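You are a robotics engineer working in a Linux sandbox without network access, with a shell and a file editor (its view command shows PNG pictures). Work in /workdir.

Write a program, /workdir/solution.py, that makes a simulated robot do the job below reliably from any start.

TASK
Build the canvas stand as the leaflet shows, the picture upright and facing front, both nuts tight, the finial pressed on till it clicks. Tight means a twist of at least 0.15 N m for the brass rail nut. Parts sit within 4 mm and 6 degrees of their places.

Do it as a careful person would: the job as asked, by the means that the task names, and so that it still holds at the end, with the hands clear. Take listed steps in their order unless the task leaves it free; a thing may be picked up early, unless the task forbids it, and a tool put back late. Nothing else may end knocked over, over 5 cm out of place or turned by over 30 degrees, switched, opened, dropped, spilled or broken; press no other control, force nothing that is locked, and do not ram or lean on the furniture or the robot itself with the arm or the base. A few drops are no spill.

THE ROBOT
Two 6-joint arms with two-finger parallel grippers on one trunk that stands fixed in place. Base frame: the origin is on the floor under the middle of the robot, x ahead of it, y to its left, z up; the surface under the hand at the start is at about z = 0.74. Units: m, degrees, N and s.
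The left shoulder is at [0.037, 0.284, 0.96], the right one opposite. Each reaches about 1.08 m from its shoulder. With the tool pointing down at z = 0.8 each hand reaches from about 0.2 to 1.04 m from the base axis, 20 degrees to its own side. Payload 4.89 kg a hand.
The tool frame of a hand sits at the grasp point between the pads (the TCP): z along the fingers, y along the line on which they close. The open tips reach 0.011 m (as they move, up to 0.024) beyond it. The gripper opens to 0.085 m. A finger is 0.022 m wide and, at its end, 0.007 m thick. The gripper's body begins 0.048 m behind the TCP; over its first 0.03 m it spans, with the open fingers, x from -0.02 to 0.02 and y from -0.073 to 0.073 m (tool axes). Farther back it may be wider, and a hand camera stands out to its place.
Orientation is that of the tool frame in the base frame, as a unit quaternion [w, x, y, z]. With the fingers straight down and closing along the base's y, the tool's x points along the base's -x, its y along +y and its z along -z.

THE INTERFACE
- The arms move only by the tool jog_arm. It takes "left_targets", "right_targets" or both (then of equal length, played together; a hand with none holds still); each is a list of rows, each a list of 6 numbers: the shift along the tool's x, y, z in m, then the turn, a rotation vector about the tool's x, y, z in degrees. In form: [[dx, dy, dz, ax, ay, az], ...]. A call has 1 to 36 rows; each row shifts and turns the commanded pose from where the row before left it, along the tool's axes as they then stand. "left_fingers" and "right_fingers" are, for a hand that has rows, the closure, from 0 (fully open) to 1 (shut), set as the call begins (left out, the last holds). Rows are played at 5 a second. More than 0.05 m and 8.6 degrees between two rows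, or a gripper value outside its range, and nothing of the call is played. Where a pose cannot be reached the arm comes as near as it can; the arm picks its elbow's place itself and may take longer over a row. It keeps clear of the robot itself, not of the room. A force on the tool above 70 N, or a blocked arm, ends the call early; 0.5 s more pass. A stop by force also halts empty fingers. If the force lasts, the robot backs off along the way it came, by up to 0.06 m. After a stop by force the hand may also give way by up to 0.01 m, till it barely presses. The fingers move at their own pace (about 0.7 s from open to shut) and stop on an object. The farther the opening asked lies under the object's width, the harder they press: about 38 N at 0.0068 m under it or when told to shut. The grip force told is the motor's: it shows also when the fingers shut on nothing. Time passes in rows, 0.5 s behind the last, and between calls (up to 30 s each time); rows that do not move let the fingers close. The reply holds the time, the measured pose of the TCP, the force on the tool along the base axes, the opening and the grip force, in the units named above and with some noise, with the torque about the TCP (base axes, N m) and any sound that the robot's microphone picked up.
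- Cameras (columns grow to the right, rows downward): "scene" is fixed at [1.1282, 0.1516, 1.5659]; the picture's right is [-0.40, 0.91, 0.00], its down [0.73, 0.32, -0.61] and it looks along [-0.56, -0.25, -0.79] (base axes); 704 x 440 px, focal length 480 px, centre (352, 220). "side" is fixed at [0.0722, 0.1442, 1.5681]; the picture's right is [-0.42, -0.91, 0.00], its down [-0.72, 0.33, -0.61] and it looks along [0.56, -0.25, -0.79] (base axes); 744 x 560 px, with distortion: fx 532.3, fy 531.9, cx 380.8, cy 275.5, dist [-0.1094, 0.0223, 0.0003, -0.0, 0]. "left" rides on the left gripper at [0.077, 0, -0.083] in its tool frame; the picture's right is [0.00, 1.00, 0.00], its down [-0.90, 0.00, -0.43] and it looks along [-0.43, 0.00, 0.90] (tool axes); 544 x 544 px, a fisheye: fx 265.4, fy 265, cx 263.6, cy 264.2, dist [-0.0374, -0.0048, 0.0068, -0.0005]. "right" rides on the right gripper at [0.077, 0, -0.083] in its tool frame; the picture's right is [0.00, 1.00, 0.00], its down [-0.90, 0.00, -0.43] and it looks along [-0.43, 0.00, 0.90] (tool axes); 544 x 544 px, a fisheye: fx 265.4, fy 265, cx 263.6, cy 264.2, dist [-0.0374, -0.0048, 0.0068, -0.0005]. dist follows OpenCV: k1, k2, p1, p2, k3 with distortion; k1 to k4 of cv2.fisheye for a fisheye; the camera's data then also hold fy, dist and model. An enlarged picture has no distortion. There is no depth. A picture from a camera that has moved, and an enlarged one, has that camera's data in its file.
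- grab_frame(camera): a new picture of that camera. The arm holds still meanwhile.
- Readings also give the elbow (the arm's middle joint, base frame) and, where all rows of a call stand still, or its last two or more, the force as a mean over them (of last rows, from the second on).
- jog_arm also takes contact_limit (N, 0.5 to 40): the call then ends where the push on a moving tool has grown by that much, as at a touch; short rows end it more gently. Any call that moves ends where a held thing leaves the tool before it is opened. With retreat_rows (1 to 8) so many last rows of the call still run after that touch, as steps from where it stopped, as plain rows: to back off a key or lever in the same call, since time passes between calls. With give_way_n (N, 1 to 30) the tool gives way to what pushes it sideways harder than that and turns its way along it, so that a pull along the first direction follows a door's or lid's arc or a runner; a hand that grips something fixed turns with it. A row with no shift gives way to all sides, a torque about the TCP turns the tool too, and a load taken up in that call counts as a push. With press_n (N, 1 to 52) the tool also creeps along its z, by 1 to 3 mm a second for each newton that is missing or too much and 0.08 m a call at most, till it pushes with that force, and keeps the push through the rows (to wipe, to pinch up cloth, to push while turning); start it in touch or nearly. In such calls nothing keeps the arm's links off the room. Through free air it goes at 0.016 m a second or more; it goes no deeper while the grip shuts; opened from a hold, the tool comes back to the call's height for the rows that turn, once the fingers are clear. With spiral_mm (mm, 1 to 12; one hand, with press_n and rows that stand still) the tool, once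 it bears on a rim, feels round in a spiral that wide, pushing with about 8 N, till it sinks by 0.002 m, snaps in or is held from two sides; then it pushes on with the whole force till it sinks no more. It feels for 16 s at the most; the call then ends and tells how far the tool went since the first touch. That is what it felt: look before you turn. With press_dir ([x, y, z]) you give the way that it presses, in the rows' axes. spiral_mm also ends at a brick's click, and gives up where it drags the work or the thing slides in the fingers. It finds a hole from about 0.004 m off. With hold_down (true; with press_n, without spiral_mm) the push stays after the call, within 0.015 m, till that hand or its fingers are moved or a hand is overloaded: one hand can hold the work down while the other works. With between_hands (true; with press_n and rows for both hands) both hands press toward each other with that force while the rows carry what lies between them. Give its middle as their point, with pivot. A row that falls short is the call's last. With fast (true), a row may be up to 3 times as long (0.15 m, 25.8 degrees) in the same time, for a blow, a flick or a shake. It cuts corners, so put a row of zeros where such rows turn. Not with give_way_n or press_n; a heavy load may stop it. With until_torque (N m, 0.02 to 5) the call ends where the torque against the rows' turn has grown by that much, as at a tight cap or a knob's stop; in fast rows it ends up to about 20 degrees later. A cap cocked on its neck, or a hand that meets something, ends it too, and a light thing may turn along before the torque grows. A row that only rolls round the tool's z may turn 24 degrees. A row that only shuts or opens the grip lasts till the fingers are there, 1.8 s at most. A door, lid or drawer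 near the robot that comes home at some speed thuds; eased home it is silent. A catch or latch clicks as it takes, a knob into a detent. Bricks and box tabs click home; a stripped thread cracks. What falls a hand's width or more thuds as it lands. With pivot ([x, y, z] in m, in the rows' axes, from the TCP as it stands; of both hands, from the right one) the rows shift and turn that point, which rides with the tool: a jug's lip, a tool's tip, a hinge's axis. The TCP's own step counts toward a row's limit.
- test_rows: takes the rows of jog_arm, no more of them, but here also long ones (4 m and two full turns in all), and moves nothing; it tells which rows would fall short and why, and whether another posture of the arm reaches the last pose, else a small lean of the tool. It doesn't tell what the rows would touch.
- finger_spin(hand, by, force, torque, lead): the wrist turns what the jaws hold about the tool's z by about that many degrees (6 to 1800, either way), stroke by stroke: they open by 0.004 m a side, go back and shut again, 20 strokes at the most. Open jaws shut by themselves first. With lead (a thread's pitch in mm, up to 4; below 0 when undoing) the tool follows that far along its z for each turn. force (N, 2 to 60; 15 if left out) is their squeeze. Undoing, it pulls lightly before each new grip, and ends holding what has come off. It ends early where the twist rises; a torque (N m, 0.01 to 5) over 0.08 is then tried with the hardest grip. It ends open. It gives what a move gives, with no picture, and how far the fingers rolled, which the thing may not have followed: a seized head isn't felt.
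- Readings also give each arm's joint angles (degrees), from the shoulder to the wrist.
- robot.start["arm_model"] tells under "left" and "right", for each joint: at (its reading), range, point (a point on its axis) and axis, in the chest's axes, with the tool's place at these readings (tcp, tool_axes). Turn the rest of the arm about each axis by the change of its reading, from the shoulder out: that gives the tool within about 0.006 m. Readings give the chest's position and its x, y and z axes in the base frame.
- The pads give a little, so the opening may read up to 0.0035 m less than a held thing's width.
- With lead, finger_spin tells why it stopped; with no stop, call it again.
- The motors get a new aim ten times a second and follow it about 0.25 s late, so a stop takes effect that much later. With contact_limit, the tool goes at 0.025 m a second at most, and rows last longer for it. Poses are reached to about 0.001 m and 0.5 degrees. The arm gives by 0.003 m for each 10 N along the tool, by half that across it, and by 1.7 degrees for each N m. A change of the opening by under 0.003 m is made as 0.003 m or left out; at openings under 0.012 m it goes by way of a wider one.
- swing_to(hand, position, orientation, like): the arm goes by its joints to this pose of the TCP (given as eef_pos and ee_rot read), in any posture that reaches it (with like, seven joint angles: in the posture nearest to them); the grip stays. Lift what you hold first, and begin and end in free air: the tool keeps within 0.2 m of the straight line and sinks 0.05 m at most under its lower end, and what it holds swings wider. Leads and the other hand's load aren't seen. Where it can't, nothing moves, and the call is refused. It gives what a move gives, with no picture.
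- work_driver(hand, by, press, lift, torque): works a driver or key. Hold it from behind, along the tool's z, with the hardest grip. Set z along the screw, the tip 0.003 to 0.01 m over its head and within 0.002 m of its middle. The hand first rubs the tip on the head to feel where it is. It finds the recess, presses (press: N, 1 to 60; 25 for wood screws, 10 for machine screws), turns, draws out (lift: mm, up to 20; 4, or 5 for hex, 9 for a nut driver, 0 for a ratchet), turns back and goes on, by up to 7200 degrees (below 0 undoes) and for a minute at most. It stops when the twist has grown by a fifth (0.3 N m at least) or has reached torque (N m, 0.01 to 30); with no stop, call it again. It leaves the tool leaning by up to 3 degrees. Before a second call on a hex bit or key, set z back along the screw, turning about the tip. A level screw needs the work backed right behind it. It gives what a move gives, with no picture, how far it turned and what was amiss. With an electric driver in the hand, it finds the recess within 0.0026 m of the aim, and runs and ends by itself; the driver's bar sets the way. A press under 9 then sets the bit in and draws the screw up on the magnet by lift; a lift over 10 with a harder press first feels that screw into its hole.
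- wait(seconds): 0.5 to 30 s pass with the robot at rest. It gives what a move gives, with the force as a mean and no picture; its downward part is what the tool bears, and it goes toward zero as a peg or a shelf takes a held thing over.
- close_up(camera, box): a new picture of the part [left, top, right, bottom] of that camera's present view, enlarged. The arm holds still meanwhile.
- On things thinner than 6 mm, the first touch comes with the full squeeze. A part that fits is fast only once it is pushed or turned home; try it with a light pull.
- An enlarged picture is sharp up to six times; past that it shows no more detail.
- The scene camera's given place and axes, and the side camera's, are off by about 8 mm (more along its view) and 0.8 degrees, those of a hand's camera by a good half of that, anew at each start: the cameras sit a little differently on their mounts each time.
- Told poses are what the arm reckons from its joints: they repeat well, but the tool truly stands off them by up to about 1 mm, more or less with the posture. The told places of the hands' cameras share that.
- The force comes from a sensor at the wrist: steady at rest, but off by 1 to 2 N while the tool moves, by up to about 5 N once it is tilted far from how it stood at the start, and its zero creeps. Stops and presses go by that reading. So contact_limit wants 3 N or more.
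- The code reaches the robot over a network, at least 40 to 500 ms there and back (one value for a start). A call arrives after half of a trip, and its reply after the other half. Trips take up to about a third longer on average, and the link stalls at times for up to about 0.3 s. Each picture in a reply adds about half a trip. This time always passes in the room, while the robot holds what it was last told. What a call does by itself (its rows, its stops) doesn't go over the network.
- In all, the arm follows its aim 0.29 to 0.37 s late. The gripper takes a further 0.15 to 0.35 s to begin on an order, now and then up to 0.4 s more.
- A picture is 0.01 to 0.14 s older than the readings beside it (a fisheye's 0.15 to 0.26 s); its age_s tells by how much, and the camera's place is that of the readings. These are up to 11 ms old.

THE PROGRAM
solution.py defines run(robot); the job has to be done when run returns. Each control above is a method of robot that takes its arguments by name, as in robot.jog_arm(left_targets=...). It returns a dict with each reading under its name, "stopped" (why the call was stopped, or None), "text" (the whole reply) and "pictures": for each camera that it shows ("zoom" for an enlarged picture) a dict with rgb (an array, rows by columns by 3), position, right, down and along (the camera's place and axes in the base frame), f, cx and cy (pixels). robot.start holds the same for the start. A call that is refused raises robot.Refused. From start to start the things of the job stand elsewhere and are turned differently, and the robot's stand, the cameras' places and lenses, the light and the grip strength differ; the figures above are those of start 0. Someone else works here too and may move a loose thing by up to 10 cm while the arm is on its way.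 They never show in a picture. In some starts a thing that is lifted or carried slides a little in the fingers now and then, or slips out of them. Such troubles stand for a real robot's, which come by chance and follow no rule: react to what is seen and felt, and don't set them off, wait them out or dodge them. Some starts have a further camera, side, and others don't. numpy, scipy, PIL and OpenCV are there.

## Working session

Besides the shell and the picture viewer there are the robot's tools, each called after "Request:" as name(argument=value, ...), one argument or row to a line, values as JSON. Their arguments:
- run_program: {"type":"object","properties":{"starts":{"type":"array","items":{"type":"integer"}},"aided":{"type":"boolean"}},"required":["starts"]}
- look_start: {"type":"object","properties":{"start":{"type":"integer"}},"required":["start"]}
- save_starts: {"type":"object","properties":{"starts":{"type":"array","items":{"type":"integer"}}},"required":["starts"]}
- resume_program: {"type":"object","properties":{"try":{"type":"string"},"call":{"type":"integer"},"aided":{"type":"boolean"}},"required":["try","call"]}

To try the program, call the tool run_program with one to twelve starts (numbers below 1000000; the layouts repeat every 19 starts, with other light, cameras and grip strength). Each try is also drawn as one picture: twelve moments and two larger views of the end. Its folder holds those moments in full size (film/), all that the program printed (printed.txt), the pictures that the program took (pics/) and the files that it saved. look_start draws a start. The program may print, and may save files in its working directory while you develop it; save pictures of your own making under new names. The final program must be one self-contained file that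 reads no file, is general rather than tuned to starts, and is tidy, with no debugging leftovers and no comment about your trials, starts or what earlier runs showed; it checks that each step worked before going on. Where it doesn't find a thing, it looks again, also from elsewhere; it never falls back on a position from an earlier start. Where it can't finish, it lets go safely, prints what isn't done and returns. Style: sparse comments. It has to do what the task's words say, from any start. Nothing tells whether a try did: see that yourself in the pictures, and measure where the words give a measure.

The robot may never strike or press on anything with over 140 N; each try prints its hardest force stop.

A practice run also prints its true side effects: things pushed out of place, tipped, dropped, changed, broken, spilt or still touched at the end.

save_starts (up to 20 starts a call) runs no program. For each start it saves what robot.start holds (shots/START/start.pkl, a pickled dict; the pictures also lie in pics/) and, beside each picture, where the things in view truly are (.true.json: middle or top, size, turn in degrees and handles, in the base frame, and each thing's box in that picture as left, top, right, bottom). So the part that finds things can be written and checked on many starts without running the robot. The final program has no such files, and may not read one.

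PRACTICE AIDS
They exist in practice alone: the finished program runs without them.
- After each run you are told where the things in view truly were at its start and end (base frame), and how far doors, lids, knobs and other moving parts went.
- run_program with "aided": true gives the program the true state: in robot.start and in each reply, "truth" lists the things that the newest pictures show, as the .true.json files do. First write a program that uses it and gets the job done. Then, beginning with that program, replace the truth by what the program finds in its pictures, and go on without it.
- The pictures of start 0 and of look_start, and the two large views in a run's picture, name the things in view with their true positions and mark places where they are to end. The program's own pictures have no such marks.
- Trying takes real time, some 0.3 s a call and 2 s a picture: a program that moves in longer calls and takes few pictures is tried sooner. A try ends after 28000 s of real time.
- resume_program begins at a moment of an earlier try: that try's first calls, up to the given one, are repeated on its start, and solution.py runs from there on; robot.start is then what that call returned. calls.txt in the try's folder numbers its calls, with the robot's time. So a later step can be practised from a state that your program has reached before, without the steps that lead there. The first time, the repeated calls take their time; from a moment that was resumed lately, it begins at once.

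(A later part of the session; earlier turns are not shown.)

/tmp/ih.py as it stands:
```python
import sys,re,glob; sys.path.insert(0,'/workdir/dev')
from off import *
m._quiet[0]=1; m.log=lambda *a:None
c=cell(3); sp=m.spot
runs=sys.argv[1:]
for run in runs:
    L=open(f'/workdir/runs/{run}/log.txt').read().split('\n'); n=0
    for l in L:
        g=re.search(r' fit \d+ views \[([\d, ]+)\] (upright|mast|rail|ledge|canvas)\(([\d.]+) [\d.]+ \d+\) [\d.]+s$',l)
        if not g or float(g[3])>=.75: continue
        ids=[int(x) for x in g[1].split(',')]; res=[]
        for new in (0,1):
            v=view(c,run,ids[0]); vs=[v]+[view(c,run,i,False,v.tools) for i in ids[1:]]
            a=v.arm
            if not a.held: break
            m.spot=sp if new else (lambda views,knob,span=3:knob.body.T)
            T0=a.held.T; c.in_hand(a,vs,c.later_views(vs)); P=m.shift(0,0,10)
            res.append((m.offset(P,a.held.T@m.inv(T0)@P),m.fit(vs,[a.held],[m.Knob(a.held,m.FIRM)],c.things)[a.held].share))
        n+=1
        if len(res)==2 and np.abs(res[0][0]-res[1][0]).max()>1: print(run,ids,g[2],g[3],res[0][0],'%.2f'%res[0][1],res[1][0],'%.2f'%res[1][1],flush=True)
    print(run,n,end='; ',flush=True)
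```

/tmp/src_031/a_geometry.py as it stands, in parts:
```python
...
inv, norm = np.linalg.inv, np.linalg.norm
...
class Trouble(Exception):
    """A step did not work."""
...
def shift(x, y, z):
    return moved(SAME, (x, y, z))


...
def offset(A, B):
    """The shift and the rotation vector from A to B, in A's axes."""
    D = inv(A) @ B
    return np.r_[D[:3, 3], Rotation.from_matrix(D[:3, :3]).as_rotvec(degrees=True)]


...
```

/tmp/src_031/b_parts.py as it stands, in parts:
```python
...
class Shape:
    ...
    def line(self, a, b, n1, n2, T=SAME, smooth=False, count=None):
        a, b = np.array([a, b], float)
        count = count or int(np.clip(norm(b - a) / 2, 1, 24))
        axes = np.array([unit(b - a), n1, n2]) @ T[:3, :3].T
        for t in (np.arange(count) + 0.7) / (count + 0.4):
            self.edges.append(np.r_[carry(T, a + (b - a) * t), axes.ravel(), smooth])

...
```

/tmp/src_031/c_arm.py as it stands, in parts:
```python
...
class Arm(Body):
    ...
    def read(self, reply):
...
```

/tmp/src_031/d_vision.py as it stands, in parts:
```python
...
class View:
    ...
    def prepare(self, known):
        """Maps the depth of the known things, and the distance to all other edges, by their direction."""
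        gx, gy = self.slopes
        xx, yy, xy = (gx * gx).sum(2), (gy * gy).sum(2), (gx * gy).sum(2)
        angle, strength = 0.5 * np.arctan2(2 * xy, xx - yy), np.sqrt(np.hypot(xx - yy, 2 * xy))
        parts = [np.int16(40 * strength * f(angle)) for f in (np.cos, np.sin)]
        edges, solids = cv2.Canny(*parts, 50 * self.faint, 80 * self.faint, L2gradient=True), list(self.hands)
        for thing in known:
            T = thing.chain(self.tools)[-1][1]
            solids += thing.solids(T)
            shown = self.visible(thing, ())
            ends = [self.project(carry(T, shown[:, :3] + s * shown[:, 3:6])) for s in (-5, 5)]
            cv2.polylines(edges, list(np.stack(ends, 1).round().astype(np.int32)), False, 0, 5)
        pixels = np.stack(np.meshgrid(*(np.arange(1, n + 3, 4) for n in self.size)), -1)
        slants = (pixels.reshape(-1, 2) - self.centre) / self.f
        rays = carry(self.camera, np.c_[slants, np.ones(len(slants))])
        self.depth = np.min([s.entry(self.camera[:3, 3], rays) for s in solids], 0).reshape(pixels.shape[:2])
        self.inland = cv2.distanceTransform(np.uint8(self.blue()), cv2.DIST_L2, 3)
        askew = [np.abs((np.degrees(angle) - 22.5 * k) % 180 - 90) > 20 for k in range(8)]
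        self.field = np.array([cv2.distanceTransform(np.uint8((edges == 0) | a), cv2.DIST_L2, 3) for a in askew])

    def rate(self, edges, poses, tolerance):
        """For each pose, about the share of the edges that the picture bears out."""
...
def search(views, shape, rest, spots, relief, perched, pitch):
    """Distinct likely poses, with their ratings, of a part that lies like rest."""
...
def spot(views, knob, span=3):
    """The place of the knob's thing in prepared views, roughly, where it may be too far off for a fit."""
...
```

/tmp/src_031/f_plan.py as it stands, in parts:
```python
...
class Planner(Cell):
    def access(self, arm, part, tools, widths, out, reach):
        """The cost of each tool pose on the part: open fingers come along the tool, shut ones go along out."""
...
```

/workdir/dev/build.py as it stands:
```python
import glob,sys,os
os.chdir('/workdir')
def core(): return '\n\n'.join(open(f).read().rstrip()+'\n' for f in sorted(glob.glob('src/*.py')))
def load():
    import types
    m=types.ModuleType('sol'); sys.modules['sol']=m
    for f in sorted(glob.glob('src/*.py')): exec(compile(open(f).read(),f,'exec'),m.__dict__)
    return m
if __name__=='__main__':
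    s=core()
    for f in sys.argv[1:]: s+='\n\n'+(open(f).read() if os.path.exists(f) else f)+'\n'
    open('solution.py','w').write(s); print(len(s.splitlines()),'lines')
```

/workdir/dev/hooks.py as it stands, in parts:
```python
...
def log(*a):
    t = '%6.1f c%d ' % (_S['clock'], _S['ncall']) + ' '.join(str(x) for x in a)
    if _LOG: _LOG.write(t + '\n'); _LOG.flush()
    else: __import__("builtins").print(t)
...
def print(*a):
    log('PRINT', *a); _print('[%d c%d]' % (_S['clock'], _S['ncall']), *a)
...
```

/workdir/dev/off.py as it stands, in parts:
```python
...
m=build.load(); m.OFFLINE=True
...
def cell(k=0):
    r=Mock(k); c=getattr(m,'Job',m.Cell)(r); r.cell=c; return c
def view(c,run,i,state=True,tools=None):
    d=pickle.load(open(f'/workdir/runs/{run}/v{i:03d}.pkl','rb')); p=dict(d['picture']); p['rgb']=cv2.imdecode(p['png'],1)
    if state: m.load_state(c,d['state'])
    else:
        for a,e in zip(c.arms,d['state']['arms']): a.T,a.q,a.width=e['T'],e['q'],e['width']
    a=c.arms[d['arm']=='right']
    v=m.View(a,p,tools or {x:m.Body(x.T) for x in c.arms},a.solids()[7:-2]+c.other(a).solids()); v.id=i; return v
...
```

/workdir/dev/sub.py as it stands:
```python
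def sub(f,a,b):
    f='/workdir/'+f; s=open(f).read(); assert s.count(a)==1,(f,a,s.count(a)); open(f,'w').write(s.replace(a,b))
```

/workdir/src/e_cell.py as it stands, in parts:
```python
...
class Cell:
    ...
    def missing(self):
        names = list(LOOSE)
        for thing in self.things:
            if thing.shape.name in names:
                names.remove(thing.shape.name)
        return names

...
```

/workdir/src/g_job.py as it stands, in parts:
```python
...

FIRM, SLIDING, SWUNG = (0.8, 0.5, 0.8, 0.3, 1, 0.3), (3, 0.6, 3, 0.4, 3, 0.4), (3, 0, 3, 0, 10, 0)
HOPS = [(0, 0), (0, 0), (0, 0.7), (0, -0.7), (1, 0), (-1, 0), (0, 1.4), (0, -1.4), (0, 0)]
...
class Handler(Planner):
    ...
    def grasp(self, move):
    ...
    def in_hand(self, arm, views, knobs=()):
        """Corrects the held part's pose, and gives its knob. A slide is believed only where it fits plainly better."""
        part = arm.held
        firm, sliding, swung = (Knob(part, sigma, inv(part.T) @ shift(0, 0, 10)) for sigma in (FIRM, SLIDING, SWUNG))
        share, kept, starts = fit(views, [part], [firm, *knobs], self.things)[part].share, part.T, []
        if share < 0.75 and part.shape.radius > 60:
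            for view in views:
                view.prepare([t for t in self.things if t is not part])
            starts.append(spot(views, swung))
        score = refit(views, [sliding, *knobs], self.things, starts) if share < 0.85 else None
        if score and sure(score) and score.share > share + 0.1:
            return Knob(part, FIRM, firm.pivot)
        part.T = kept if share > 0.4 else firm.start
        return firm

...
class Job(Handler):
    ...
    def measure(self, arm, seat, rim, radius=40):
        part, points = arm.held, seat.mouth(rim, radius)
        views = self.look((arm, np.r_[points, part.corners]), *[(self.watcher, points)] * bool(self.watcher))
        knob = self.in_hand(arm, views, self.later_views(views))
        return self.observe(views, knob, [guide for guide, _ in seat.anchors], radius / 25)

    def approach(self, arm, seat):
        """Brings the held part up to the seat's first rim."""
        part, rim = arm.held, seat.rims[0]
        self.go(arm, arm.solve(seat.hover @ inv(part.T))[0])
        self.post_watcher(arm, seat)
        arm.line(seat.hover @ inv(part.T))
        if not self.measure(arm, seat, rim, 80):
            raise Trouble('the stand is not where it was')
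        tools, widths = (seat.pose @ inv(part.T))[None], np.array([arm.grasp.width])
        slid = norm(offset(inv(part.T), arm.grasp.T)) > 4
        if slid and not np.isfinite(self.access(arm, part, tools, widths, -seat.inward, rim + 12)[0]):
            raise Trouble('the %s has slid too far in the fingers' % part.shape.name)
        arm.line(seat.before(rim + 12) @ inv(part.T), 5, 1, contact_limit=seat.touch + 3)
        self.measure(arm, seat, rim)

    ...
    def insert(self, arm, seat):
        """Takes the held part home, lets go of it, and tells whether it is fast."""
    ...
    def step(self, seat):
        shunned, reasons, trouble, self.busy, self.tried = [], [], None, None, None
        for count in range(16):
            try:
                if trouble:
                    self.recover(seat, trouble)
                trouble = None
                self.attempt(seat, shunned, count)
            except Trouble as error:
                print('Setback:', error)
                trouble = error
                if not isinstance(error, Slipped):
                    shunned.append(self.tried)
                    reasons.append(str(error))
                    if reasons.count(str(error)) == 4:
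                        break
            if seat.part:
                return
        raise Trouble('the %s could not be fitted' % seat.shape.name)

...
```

View /tmp/o.png

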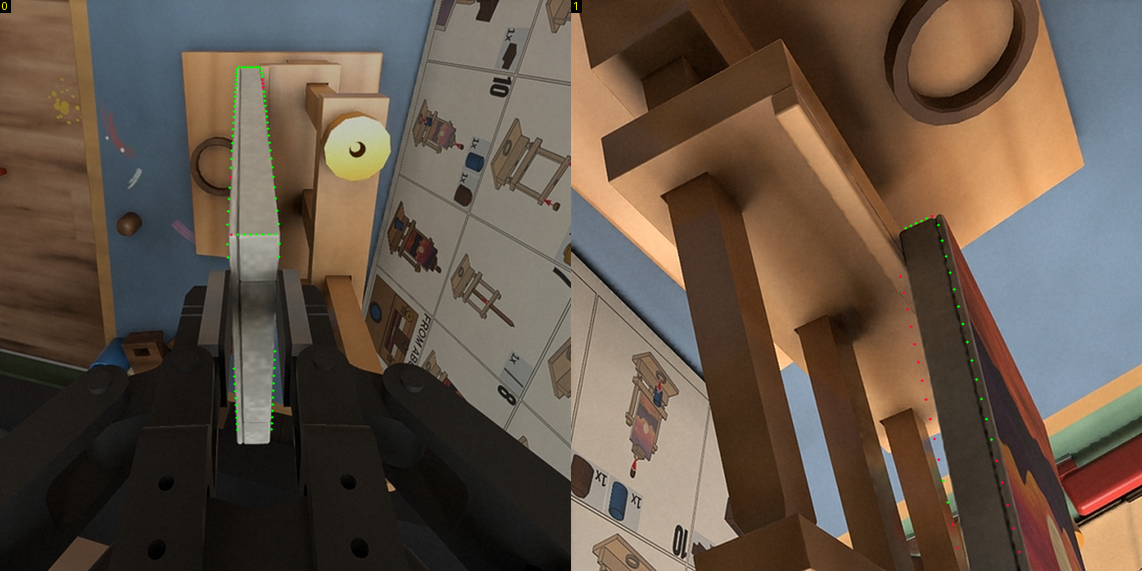

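```bash
cd /workdir; python3 - <<'EOF'
import sys; sys.path.insert(0,'dev')
from sub import sub
sub('src/g_job.py','(3, 0, 3, 0, 10, 0)','(4, 0, 7, 0, 6, 0)')
sub('src/g_job.py','''            starts.append(spot(views, swung))
''','''            starts = [spot(views, swung, span) for span in (2, 3, 4)]
''')
EOF
python3 /tmp/ih.py 031_start1029 2>&1 | tail; echo; R=$(ls runs | grep "^02[4-7]_\|^03"); (timeout 500 python3 /tmp/ih.py $(echo "$R" | grep -v 026_ | awk 'NR%2') 2>&1 | tail -20 | sed 's/0[0-9]*_start[0-9]* [0-9]*; //g') & (timeout 500 python3 /tmp/ih.py $(echo "$R" | grep -v 026_ | awk 'NR%2==0') 2>&1 | tail -20| sed 's/0[0-9]*_start[0-9]* [0-9]*; //g'); wait
```

```text
031_start1029 [138, 139] canvas 0.62 [ 0.2  0.5  1.5 -0.3  1.   0.5] 0.60 [ 8.4 -0.  19.8  0.6 11.1  0.2] 0.90
031_start1029 1; 
src/d_vision.py:128: RuntimeWarning: overflow encountered in multiply
  worth = np.where(unknown, UNKNOWN, np.maximum(1 - self.field[sector, i, j] * depth / (self.f * tolerance), 0))
027_start1020 [127, 128] mast 0.58 [ 2.9  0.1  0.1  0.1 -2.4 -0. ] 0.86 [ 2.5  0.1 -1.4  0.1 -2.8 -0. ] 0.83
030_start1035 [96, 97] rail 0.51 [-0.2  0.1  0.1  0.2 -3.5  0.2] 0.76 [ 0.6  0.2  3.3  0.3 -3.8  0.1] 0.91
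031_start1029 [138, 139] canvas 0.62 [ 0.2  0.5  1.5 -0.3  1.   0.5] 0.60 [ 8.4 -0.  19.8  0.6 11.1  0.2] 0.90
031_start1037 [149, 150] mast 0.34 [ 0. -0.  0. -0.  0. -0.] 0.26 [ 0.9  0.2  0.5  0.1 -4.3 -0.1] 0.83
030_start1034 [94, 95] rail 0.39 [0.5 0.3 7.1 0.2 1.3 0.1] 0.86 [-2.6  0.3  5.6  0.2  1.2  0.1] 0.94
```

```bash
cd /workdir; python3 - <<'EOF'
import sys; sys.path.insert(0,'dev')
from sub import sub
sub('src/g_job.py','''        tools, widths = (seat.pose @ inv(part.T))[None], np.array([arm.grasp.width])
        slid = norm(offset(inv(part.T), arm.grasp.T)) > 4
        if slid and not np.isfinite(self.access(arm, part, tools, widths, -seat.inward, rim + 12)[0]):
            raise Trouble('the %s has slid too far in the fingers' % part.shape.name)
''','''        if norm(offset(inv(part.T), arm.grasp.T)) > 4:
            tools, widths = (seat.pose @ inv(part.T))[None], np.array([arm.grasp.width])
            if not np.isfinite(self.access(arm, part, tools, widths, -seat.inward, rim + 12)[0]):
                raise Trouble('the %s has slid too far in the fingers' % part.shape.name)
            arm.line(seat.hover @ inv(part.T), 5, 1, contact_limit=seat.touch + 3)
            self.measure(arm, seat, rim, 80)
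''')
sub('src/d_vision.py','''        self.field = np.array([cv2.distanceTransform(np.uint8((edges == 0) | a), cv2.DIST_L2, 3) for a in askew])
''','''        self.field = np.array([cv2.distanceTransform(np.uint8((edges == 0) | a), cv2.DIST_L2, 3) for a in askew])
        self.field = self.field.clip(0, 999)
''')
sub('src/g_job.py','''                    if reasons.count(str(error)) == 4:
''','''                    if reasons.count(str(error)) == (2 if str(error).endswith('found') else 4):
''')
EOF
cat dev/res.py | head -20; grep MARK runs/031_start1029/log.txt | tail -2
```

```text
"""res.py RUN MARK UPTO [test file]: builds solution.py to resume from a mark"""
import sys,base64,pickle,subprocess
run,mk,upto=sys.argv[1:4]; b=open(f'/workdir/runs/{run}/state_{mk}.pkl','rb').read()
subprocess.run(['python3','/workdir/dev/build.py','dev/hooks.py','BLOB=%r\nUPTO=%s'%(base64.b64encode(b).decode(),upto)]+sys.argv[4:])
print('resume',run,'call',pickle.loads(b)['call'])
 968.3 c315 == MARK 8 call 315
1039.7 c361 == MARK 9 call 361
```

```bash
cd /workdir; python3 - <<'EOF'
import sys; sys.path.insert(0,'dev')
from sub import sub
sub('src/g_job.py','''== (2 if str(error).endswith('found') else 4):''','''>= (2 if self.missing() else 4):''')
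EOF
python3 dev/res.py 031_start1029 9 99
```

```text
2371 lines
resume 031_start1029 call 361
```

Request:
resume_program(
  try="031_start1029",
  call=361,
)

```text
start 1029: the program ran to its end; ended at 1343 s after 150 calls; force stops 0; side effects: none; picture: runs/032_start1029/film.png
truly, at the start (base frame, m): easel foot middle [0.589, 0.021, 0.767], turned -176.0 degrees; easel upright middle [0.751, 0.046, 0.747], turned 178.0 degrees; ledge peg middle [0.71, 0.15, 0.758], turned 154.0 degrees; easel upright middle [0.795, 0.064, 0.747], turned 179.0 degrees; ledge peg middle [0.667, 0.203, 0.758], turned 127.0 degrees; canvas ledge middle [0.408, 0.055, 0.751], turned -92.0 degrees; easel top rail middle [0.933, 0.116, 0.747], turned -88.0 degrees; easel mast middle [0.852, 0.066, 0.746], turned -177.0 degrees; little sunset canvas middle [0.304, -0.008, 0.838], turned 76.0 degrees; canvas clamp middle [0.312, 0.106, 0.752], turned -102.0 degrees; blue dipper pot middle [0.29, 0.186, 0.765], turned -122.0 degrees; brass rail nut middle [0.618, 0.199, 0.747], turned 149.0 degrees; brass rail nut middle [0.559, 0.188, 0.747], turned 71.0 degrees; mast finial middle [0.495, 0.185, 0.752], turned -155.0 degrees; leaflet middle [0.6, -0.19, 0.873], turned -180.0 degrees; leaflet middle [0.555, -0.389, 0.873], turned 0.0 degrees
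truly, at the end (base frame, m): easel foot middle [0.589, 0.02, 0.767], turned -175.0 degrees; easel upright middle [0.674, -0.02, 0.865], turned -176.0 degrees; ledge peg middle [0.51, -0.016, 0.814], turned -169.0 degrees; easel upright middle [0.511, -0.033, 0.865], turned -175.0 degrees; ledge peg middle [0.673, -0.003, 0.814], turned -174.0 degrees; canvas ledge middle [0.591, -0.007, 0.833], turned -175.0 degrees; easel top rail middle [0.594, -0.043, 0.951], turned 5.0 degrees; easel mast middle [0.594, -0.035, 0.908], turned -175.0 degrees; little sunset canvas middle [0.592, -0.016, 0.927], turned -175.0 degrees; canvas clamp middle [0.595, -0.043, 1.019], turned -176.0 degrees; blue dipper pot middle [0.585, 0.075, 0.781], turned 39.0 degrees; brass rail nut middle [0.513, -0.052, 0.965], turned 154.0 degrees; brass rail nut middle [0.676, -0.038, 0.965], turned -150.0 degrees; mast finial middle [0.596, -0.063, 1.057], turned -97.0 degrees
truly, parts that move: brown carton right bottom flap turns from 90 (shut) to 0 (open) degrees: -0 at the start, -0 to -0 on the way, -0 at the end
[1072 c374] Setback: the part left the fingers
[1332 c509] The canvas stand is built.
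1343.3 calls 511 cpu 38 wall 2086
```

```bash
cd /workdir; grep -v "^ *[0-9.]* c[0-9]*        " runs/032_start1029/log.txt | grep -B8 -A70 -m1 "left the fingers" | grep -v "travel \|vantage\|view " | cut -c1-220 | head -60
```

```text
1064.7 c370 refit 2 views [2] canvas(0.90 0.80 99) by [ 0.   0.  -0.6 -0.   0.  -0. ] 0.0s
1064.7 c370 sight  0.1s
1067.5 c371    jog_arm l 8 d [ 0.5  0.2 28.1] {'contact_limit': 5} -> [292.1 -53.7 929.7] F [0.6 0.  0.3] M [-0.02, 0.04, 0.03] w 23.9/0 
1069.1 c372    jog_arm l 1 d [0 0 0] {'left_fingers': 0.8947368421052632} -> [292.1 -53.7 929.8] F [0.8 0.  0.4] M [0.0, 0.09, 0.05] w 16.0/37 
1069.1 c372 grasp  0.3s
1070.8 c373    jog_arm l 5 d [  0.3  -0.1 -55. ]  -> [291.9 -53.8 984.2] F [ 0.2  0.3 -0.4] M [-0.05, -0.01, -0.01] w 7.6/0 stopped in row 5 (left hand): the held thing left the tool; the commanded pose is now the measur
1072.0 c374    wait r 1 d [0 0 0] {'seconds': 0.5} -> [ 530.1 -584.3 1245.3] F [-0.9  0.1 -0.3] M [-0.04, -0.11, 0.01] w 85.3/0 
1072.0 c374 PRINT Setback: the part left the fingers
1072.0 c374 unload  0.0s
1073.4 c375    jog_arm l 1 d [0 0 0] {'left_fingers': 0.7192982456140351} -> [292.2 -54.  984.2] F [ 0.7  0.3 -0.4] M [-0.04, 0.08, 0.0] w 24.4/0 
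1075.5 c376    jog_arm l 6 d [ -0.   0. -60.]  -> [ 291.2  -53.3 1043.9] F [ 0.6 -0.5 -0.1] M [0.06, 0.04, -0.01] w 24.4/0 
1075.5 c376 route left 2 legs 0.0s
1080.9 c377    jog_arm l 12 d [-164.   -21.4   19.1]  -> [ 297.5   99.5 1007.1] F [-0.1 -1.2  0. ] M [0.15, -0.04, 0.03] w 24.4/0 
1080.9 c379 refit 3 views [3, 4] canvas(0.64 0.41 131) by [-0.  0. -0. -0.  0. -0.] 0.2s
1080.9 c379 refit 4 views [3, 4] canvas(0.64 0.41 131) by [-0.  0. -0. -0.  0. -0.] 0.2s
1080.9 c379 refit 5 views [3, 4] canvas(0.44 0.36 108) by [ 0.  0.  0. -0. -0.  0.] 0.2s
1080.9 c379 refit 6 views [3, 4] canvas(0.44 0.36 108) by [ 0.  0.  0.  0. -0.  0.] 0.2s
1080.9 c379 refit 7 views [3, 4] canvas(0.52 0.31 84) by [ 0.1 -0.   0.   0.   0.   0.1] 0.2s
1080.9 c379 refit 8 views [3, 4] canvas(0.52 0.31 84) by [ 0.1 -0.   0.   0.   0.   0.1] 0.1s
1080.9 c379 locate canvas [3, 4] (0.92 0.89 210) [294.2 -43.7 838. ] [0.25, 0.97, 0.0] [-0.  0.  1.] 6.9s
1080.9 c379 route right 1 legs 0.0s
1095.1 c380    jog_arm r 18 d [ 99.8 433.4 308.6]  -> [ 339.4 -140.7 1037.9] F [-1.8 -0.1  0.4] M [-0.06, -0.25, -0.08] w 85.3/0 
1095.1 c381 refit 9 views [3, 4, 5] canvas(0.54 0.30 194) by [-0.  0.  0.  0.  0.  0.] 0.3s
1095.1 c381 refit 10 views [3, 4, 5] canvas(0.54 0.30 194) by [-0.  0.  0.  0.  0.  0.] 0.3s
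1095.1 c381 refit 11 views [3, 4, 5] canvas(0.42 0.38 155) by [0. 0. 0. 0. 0. 0.] 0.3s
1095.1 c381 refit 12 views [3, 4, 5] canvas(0.42 0.38 155) by [0. 0. 0. 0. 0. 0.] 0.3s
1095.1 c381 refit 13 views [3, 4, 5] canvas(0.65 0.45 176) by [-0.  0.  0.  0.  0.  0.] 0.2s
1095.1 c381 refit 14 views [3, 4, 5] canvas(0.65 0.45 176) by [-0.  0.  0.  0.  0.  0.] 0.2s
1095.1 c381 locate canvas [3, 4, 5] (0.94 0.91 352) [294.5 -43.4 837.9] [-0.25, -0.97, 0.0] [ 0. -0.  1.] 3.7s
1095.1 c381 fit 15 views [3, 4] clamp(0.90 0.85 246) 0.0s
1095.1 c381 fit 16 views [3, 4] pot(0.85 0.85 105) 0.0s
1095.1 c381 refind  15.4s
1095.1 c381 recover  15.4s
1095.1 c381 route right 1 legs 0.0s
1102.4 c382    jog_arm r 9 d [-108.5  -83.6   17.5]  -> [ 419.8  -37.8 1018.8] F [-1.3  0.8  0. ] M [-0.14, -0.18, 0.07] w 85.3/0 
1102.4 c383 refit 17 views [6] canvas(0.92 0.90 111) by [ 0.   1.  -0.7  0.1  0.2 -0.2] 0.0s
1102.4 c383 picture 6 (np.True_, np.True_)
1102.4 c383 orient  0.6s
1102.4 c383 plan canvas left cost 1.5 w 16 at [-46.    0.  181.4] z [-0.  0. -1.] cam [-0.3 -1.  -0. ] skew 0 stop False 0.1s
1103.9 c384    jog_arm l 1 d [0 0 0] {'left_fingers': 0.7192982456140351} -> [ 297.2   99.7 1006.9] F [-0.5 -1.1 -0.4] M [0.11, -0.1, 0.03] w 24.4/0 
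1103.9 c384 route right 1 legs 0.0s
1108.9 c385    jog_arm r 21 d [ 284.  -405.4 -340.8]  -> [ 529.2 -586.2 1241.1] F [ 0.1  0.5 -0.3] M [-0.09, 0.02, 0.01] w 85.3/0 
1108.9 c385 route left 1 legs 0.0s
1111.4 c386    jog_arm l 8 d [182.   46.3  36.9]  -> [282.8 -86.9 998.6] F [ 0.3 -0.2  0.5] M [0.0, 0.01, 0.0] w 24.4/0 
1111.4 c387 refit 18 views [7] canvas(0.91 0.84 117) by [-0.9 -0.8  0.6 -0.1 -0.1  0.1] 0.0s
1111.4 c387 sight  0.1s
1114.5 c388    jog_arm l 10 d [ 0.5  0.3 41.6] {'contact_limit': 8} -> [282.9 -87.4 957.6] F [ 1.  -0.1  0.2] M [-0.01, 0.12, 0.05] w 24.4/0 
1114.5 c389 refit 19 views [8] canvas(0.89 0.86 98) by [ 0.1  0.2 -0.5 -0.  -0.  -0. ] 0.0s
1114.5 c389 sight  0.1s
1117.3 c390    jog_arm l 8 d [ 0.2  0.6 28.6] {'contact_limit': 5} -> [282.5 -87.7 928.5] F [0.4 0.  0. ] M [0.0, 0.04, 0.04] w 24.4/0 
1118.9 c391    jog_arm l 1 d [0 0 0] {'left_fingers': 0.8947368421052632} -> [282.4 -87.8 928.5] F [ 0.6  0.  -0.2] M [0.0, 0.05, 0.03] w 16.0/37 
1118.9 c391 grasp  0.2s
1120.8 c392    jog_arm l 5 d [  0.3  -0.2 -55. ]  -> [282.  -87.7 983.9] F [ 0.6 -0.1 -1.1] M [-0.03, 0.06, 0.02] w 16.0/37 
1120.8 c392 route left 6 legs 0.4s
1129.2 c393    jog_arm l 36 d [-154.7  -51.9  -23.3]  -> [ 340.5    9.4 1002.9] F [ 0.9  1.1 -1.4] M [-0.17, 0.07, 0.05] w 16.0/36 
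1133.2 c394    jog_arm l 16 d [294.7  40.8 -56.5]  -> [ 638.4  -19.3 1051.8] F [ 1.4  0.7 -0.7] M [-0.12, 0.14, 0.06] w 16.0/36 
1133.2 c394 route right 3 legs 0.2s
1139.5 c395    jog_arm r 23 d [437.8 400.1  17.7]  -> [ 410.8  -27.1 1034.8] F [-1.9 -0.4 -1.3] M [0.08, -0.31, 0.01] w 85.3/0 
1140.5 c396    jog_arm l 1 d [-1.1 -1.2  0.6]  -> [ 637.1  -18.1 1050.9] F [ 1.   0.4 -0.9] M [-0.07, 0.06, 0.08] w 16.0/37 
```

View /workdir/runs/032_start1029/film.png

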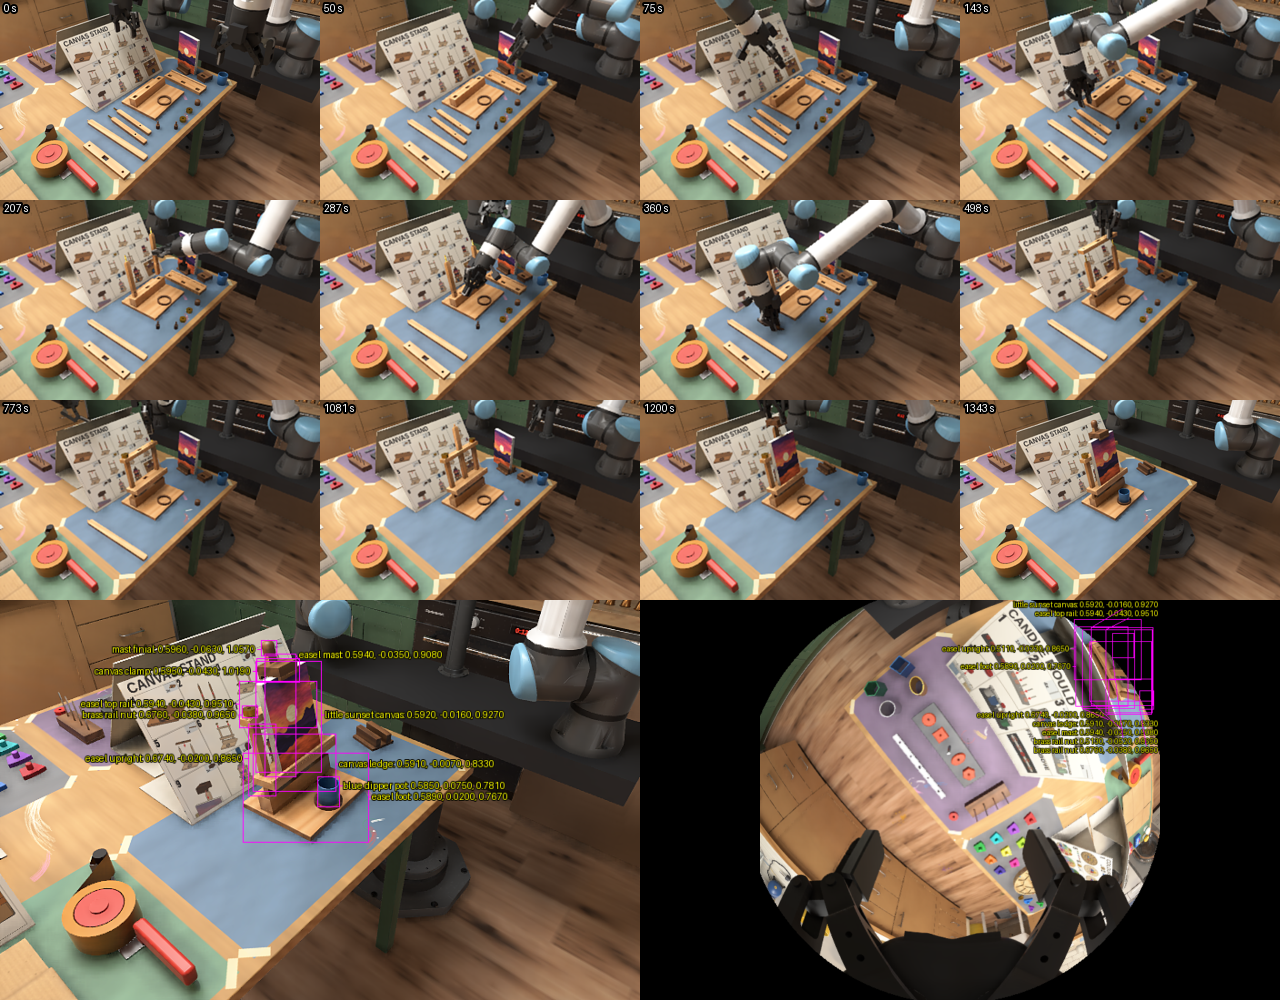

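```bash
cd /workdir; cat > /tmp/ih3.py <<'EOF'
import sys,re,glob; sys.path.insert(0,'/workdir/dev')
from off import *
m._quiet[0]=1; m.log=lambda *a:None
c=cell(3); n=0
for run in sys.argv[1:]:
    L=open(f'/workdir/runs/{run}/log.txt').read().split('\n')
    for l in L:
        g=re.search(r' fit \d+ views \[([\d, ]+)\] (canvas)\(([\d.]+) [\d.]+ \d+\) [\d.]+s$',l)
        if not g: continue
        v=view(c,run,int(g[1].split(',')[0])); a=v.arm
        if not a.held: continue
        T0=a.held.T; c.in_hand(a,[v]); P=m.shift(0,0,10); d=m.offset(P,a.held.T@m.inv(T0)@P); n+=1
        if np.abs(d).max()>2: print(run,v.id,g[3],d,flush=True)
print(n)
EOF
R=$(ls runs | grep "^02[4-57]_\|^03"); (timeout 500 python3 /tmp/ih3.py $(echo "$R" | awk 'NR%2') 2>&1 | tail -20) & (timeout 500 python3 /tmp/ih3.py $(echo "$R" | awk 'NR%2==0') 2>&1 | tail -20); wait
```

```text
031_start1037 166 0.60 [-0.7  0.2 -0.9 -0.1  4.2  0.1]
114
024_start140 153 0.80 [-2.5  0.1  0.6  0.  -1.3 -0. ]
111
```

```bash
cd /workdir && ls && wc -l src/*.py && python3 dev/build.py | tail -3 && wc -l solution.py && awk 'length>120' src/*.py | head
```

```text
dev
pics
runs
shots
solution.py
src
start0
   197 src/a_geometry.py
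   372 src/b_parts.py
   247 src/c_arm.py
   322 src/d_vision.py
   293 src/e_cell.py
   268 src/f_plan.py
   495 src/g_job.py
  2194 total
2206 lines
2206 solution.py
```

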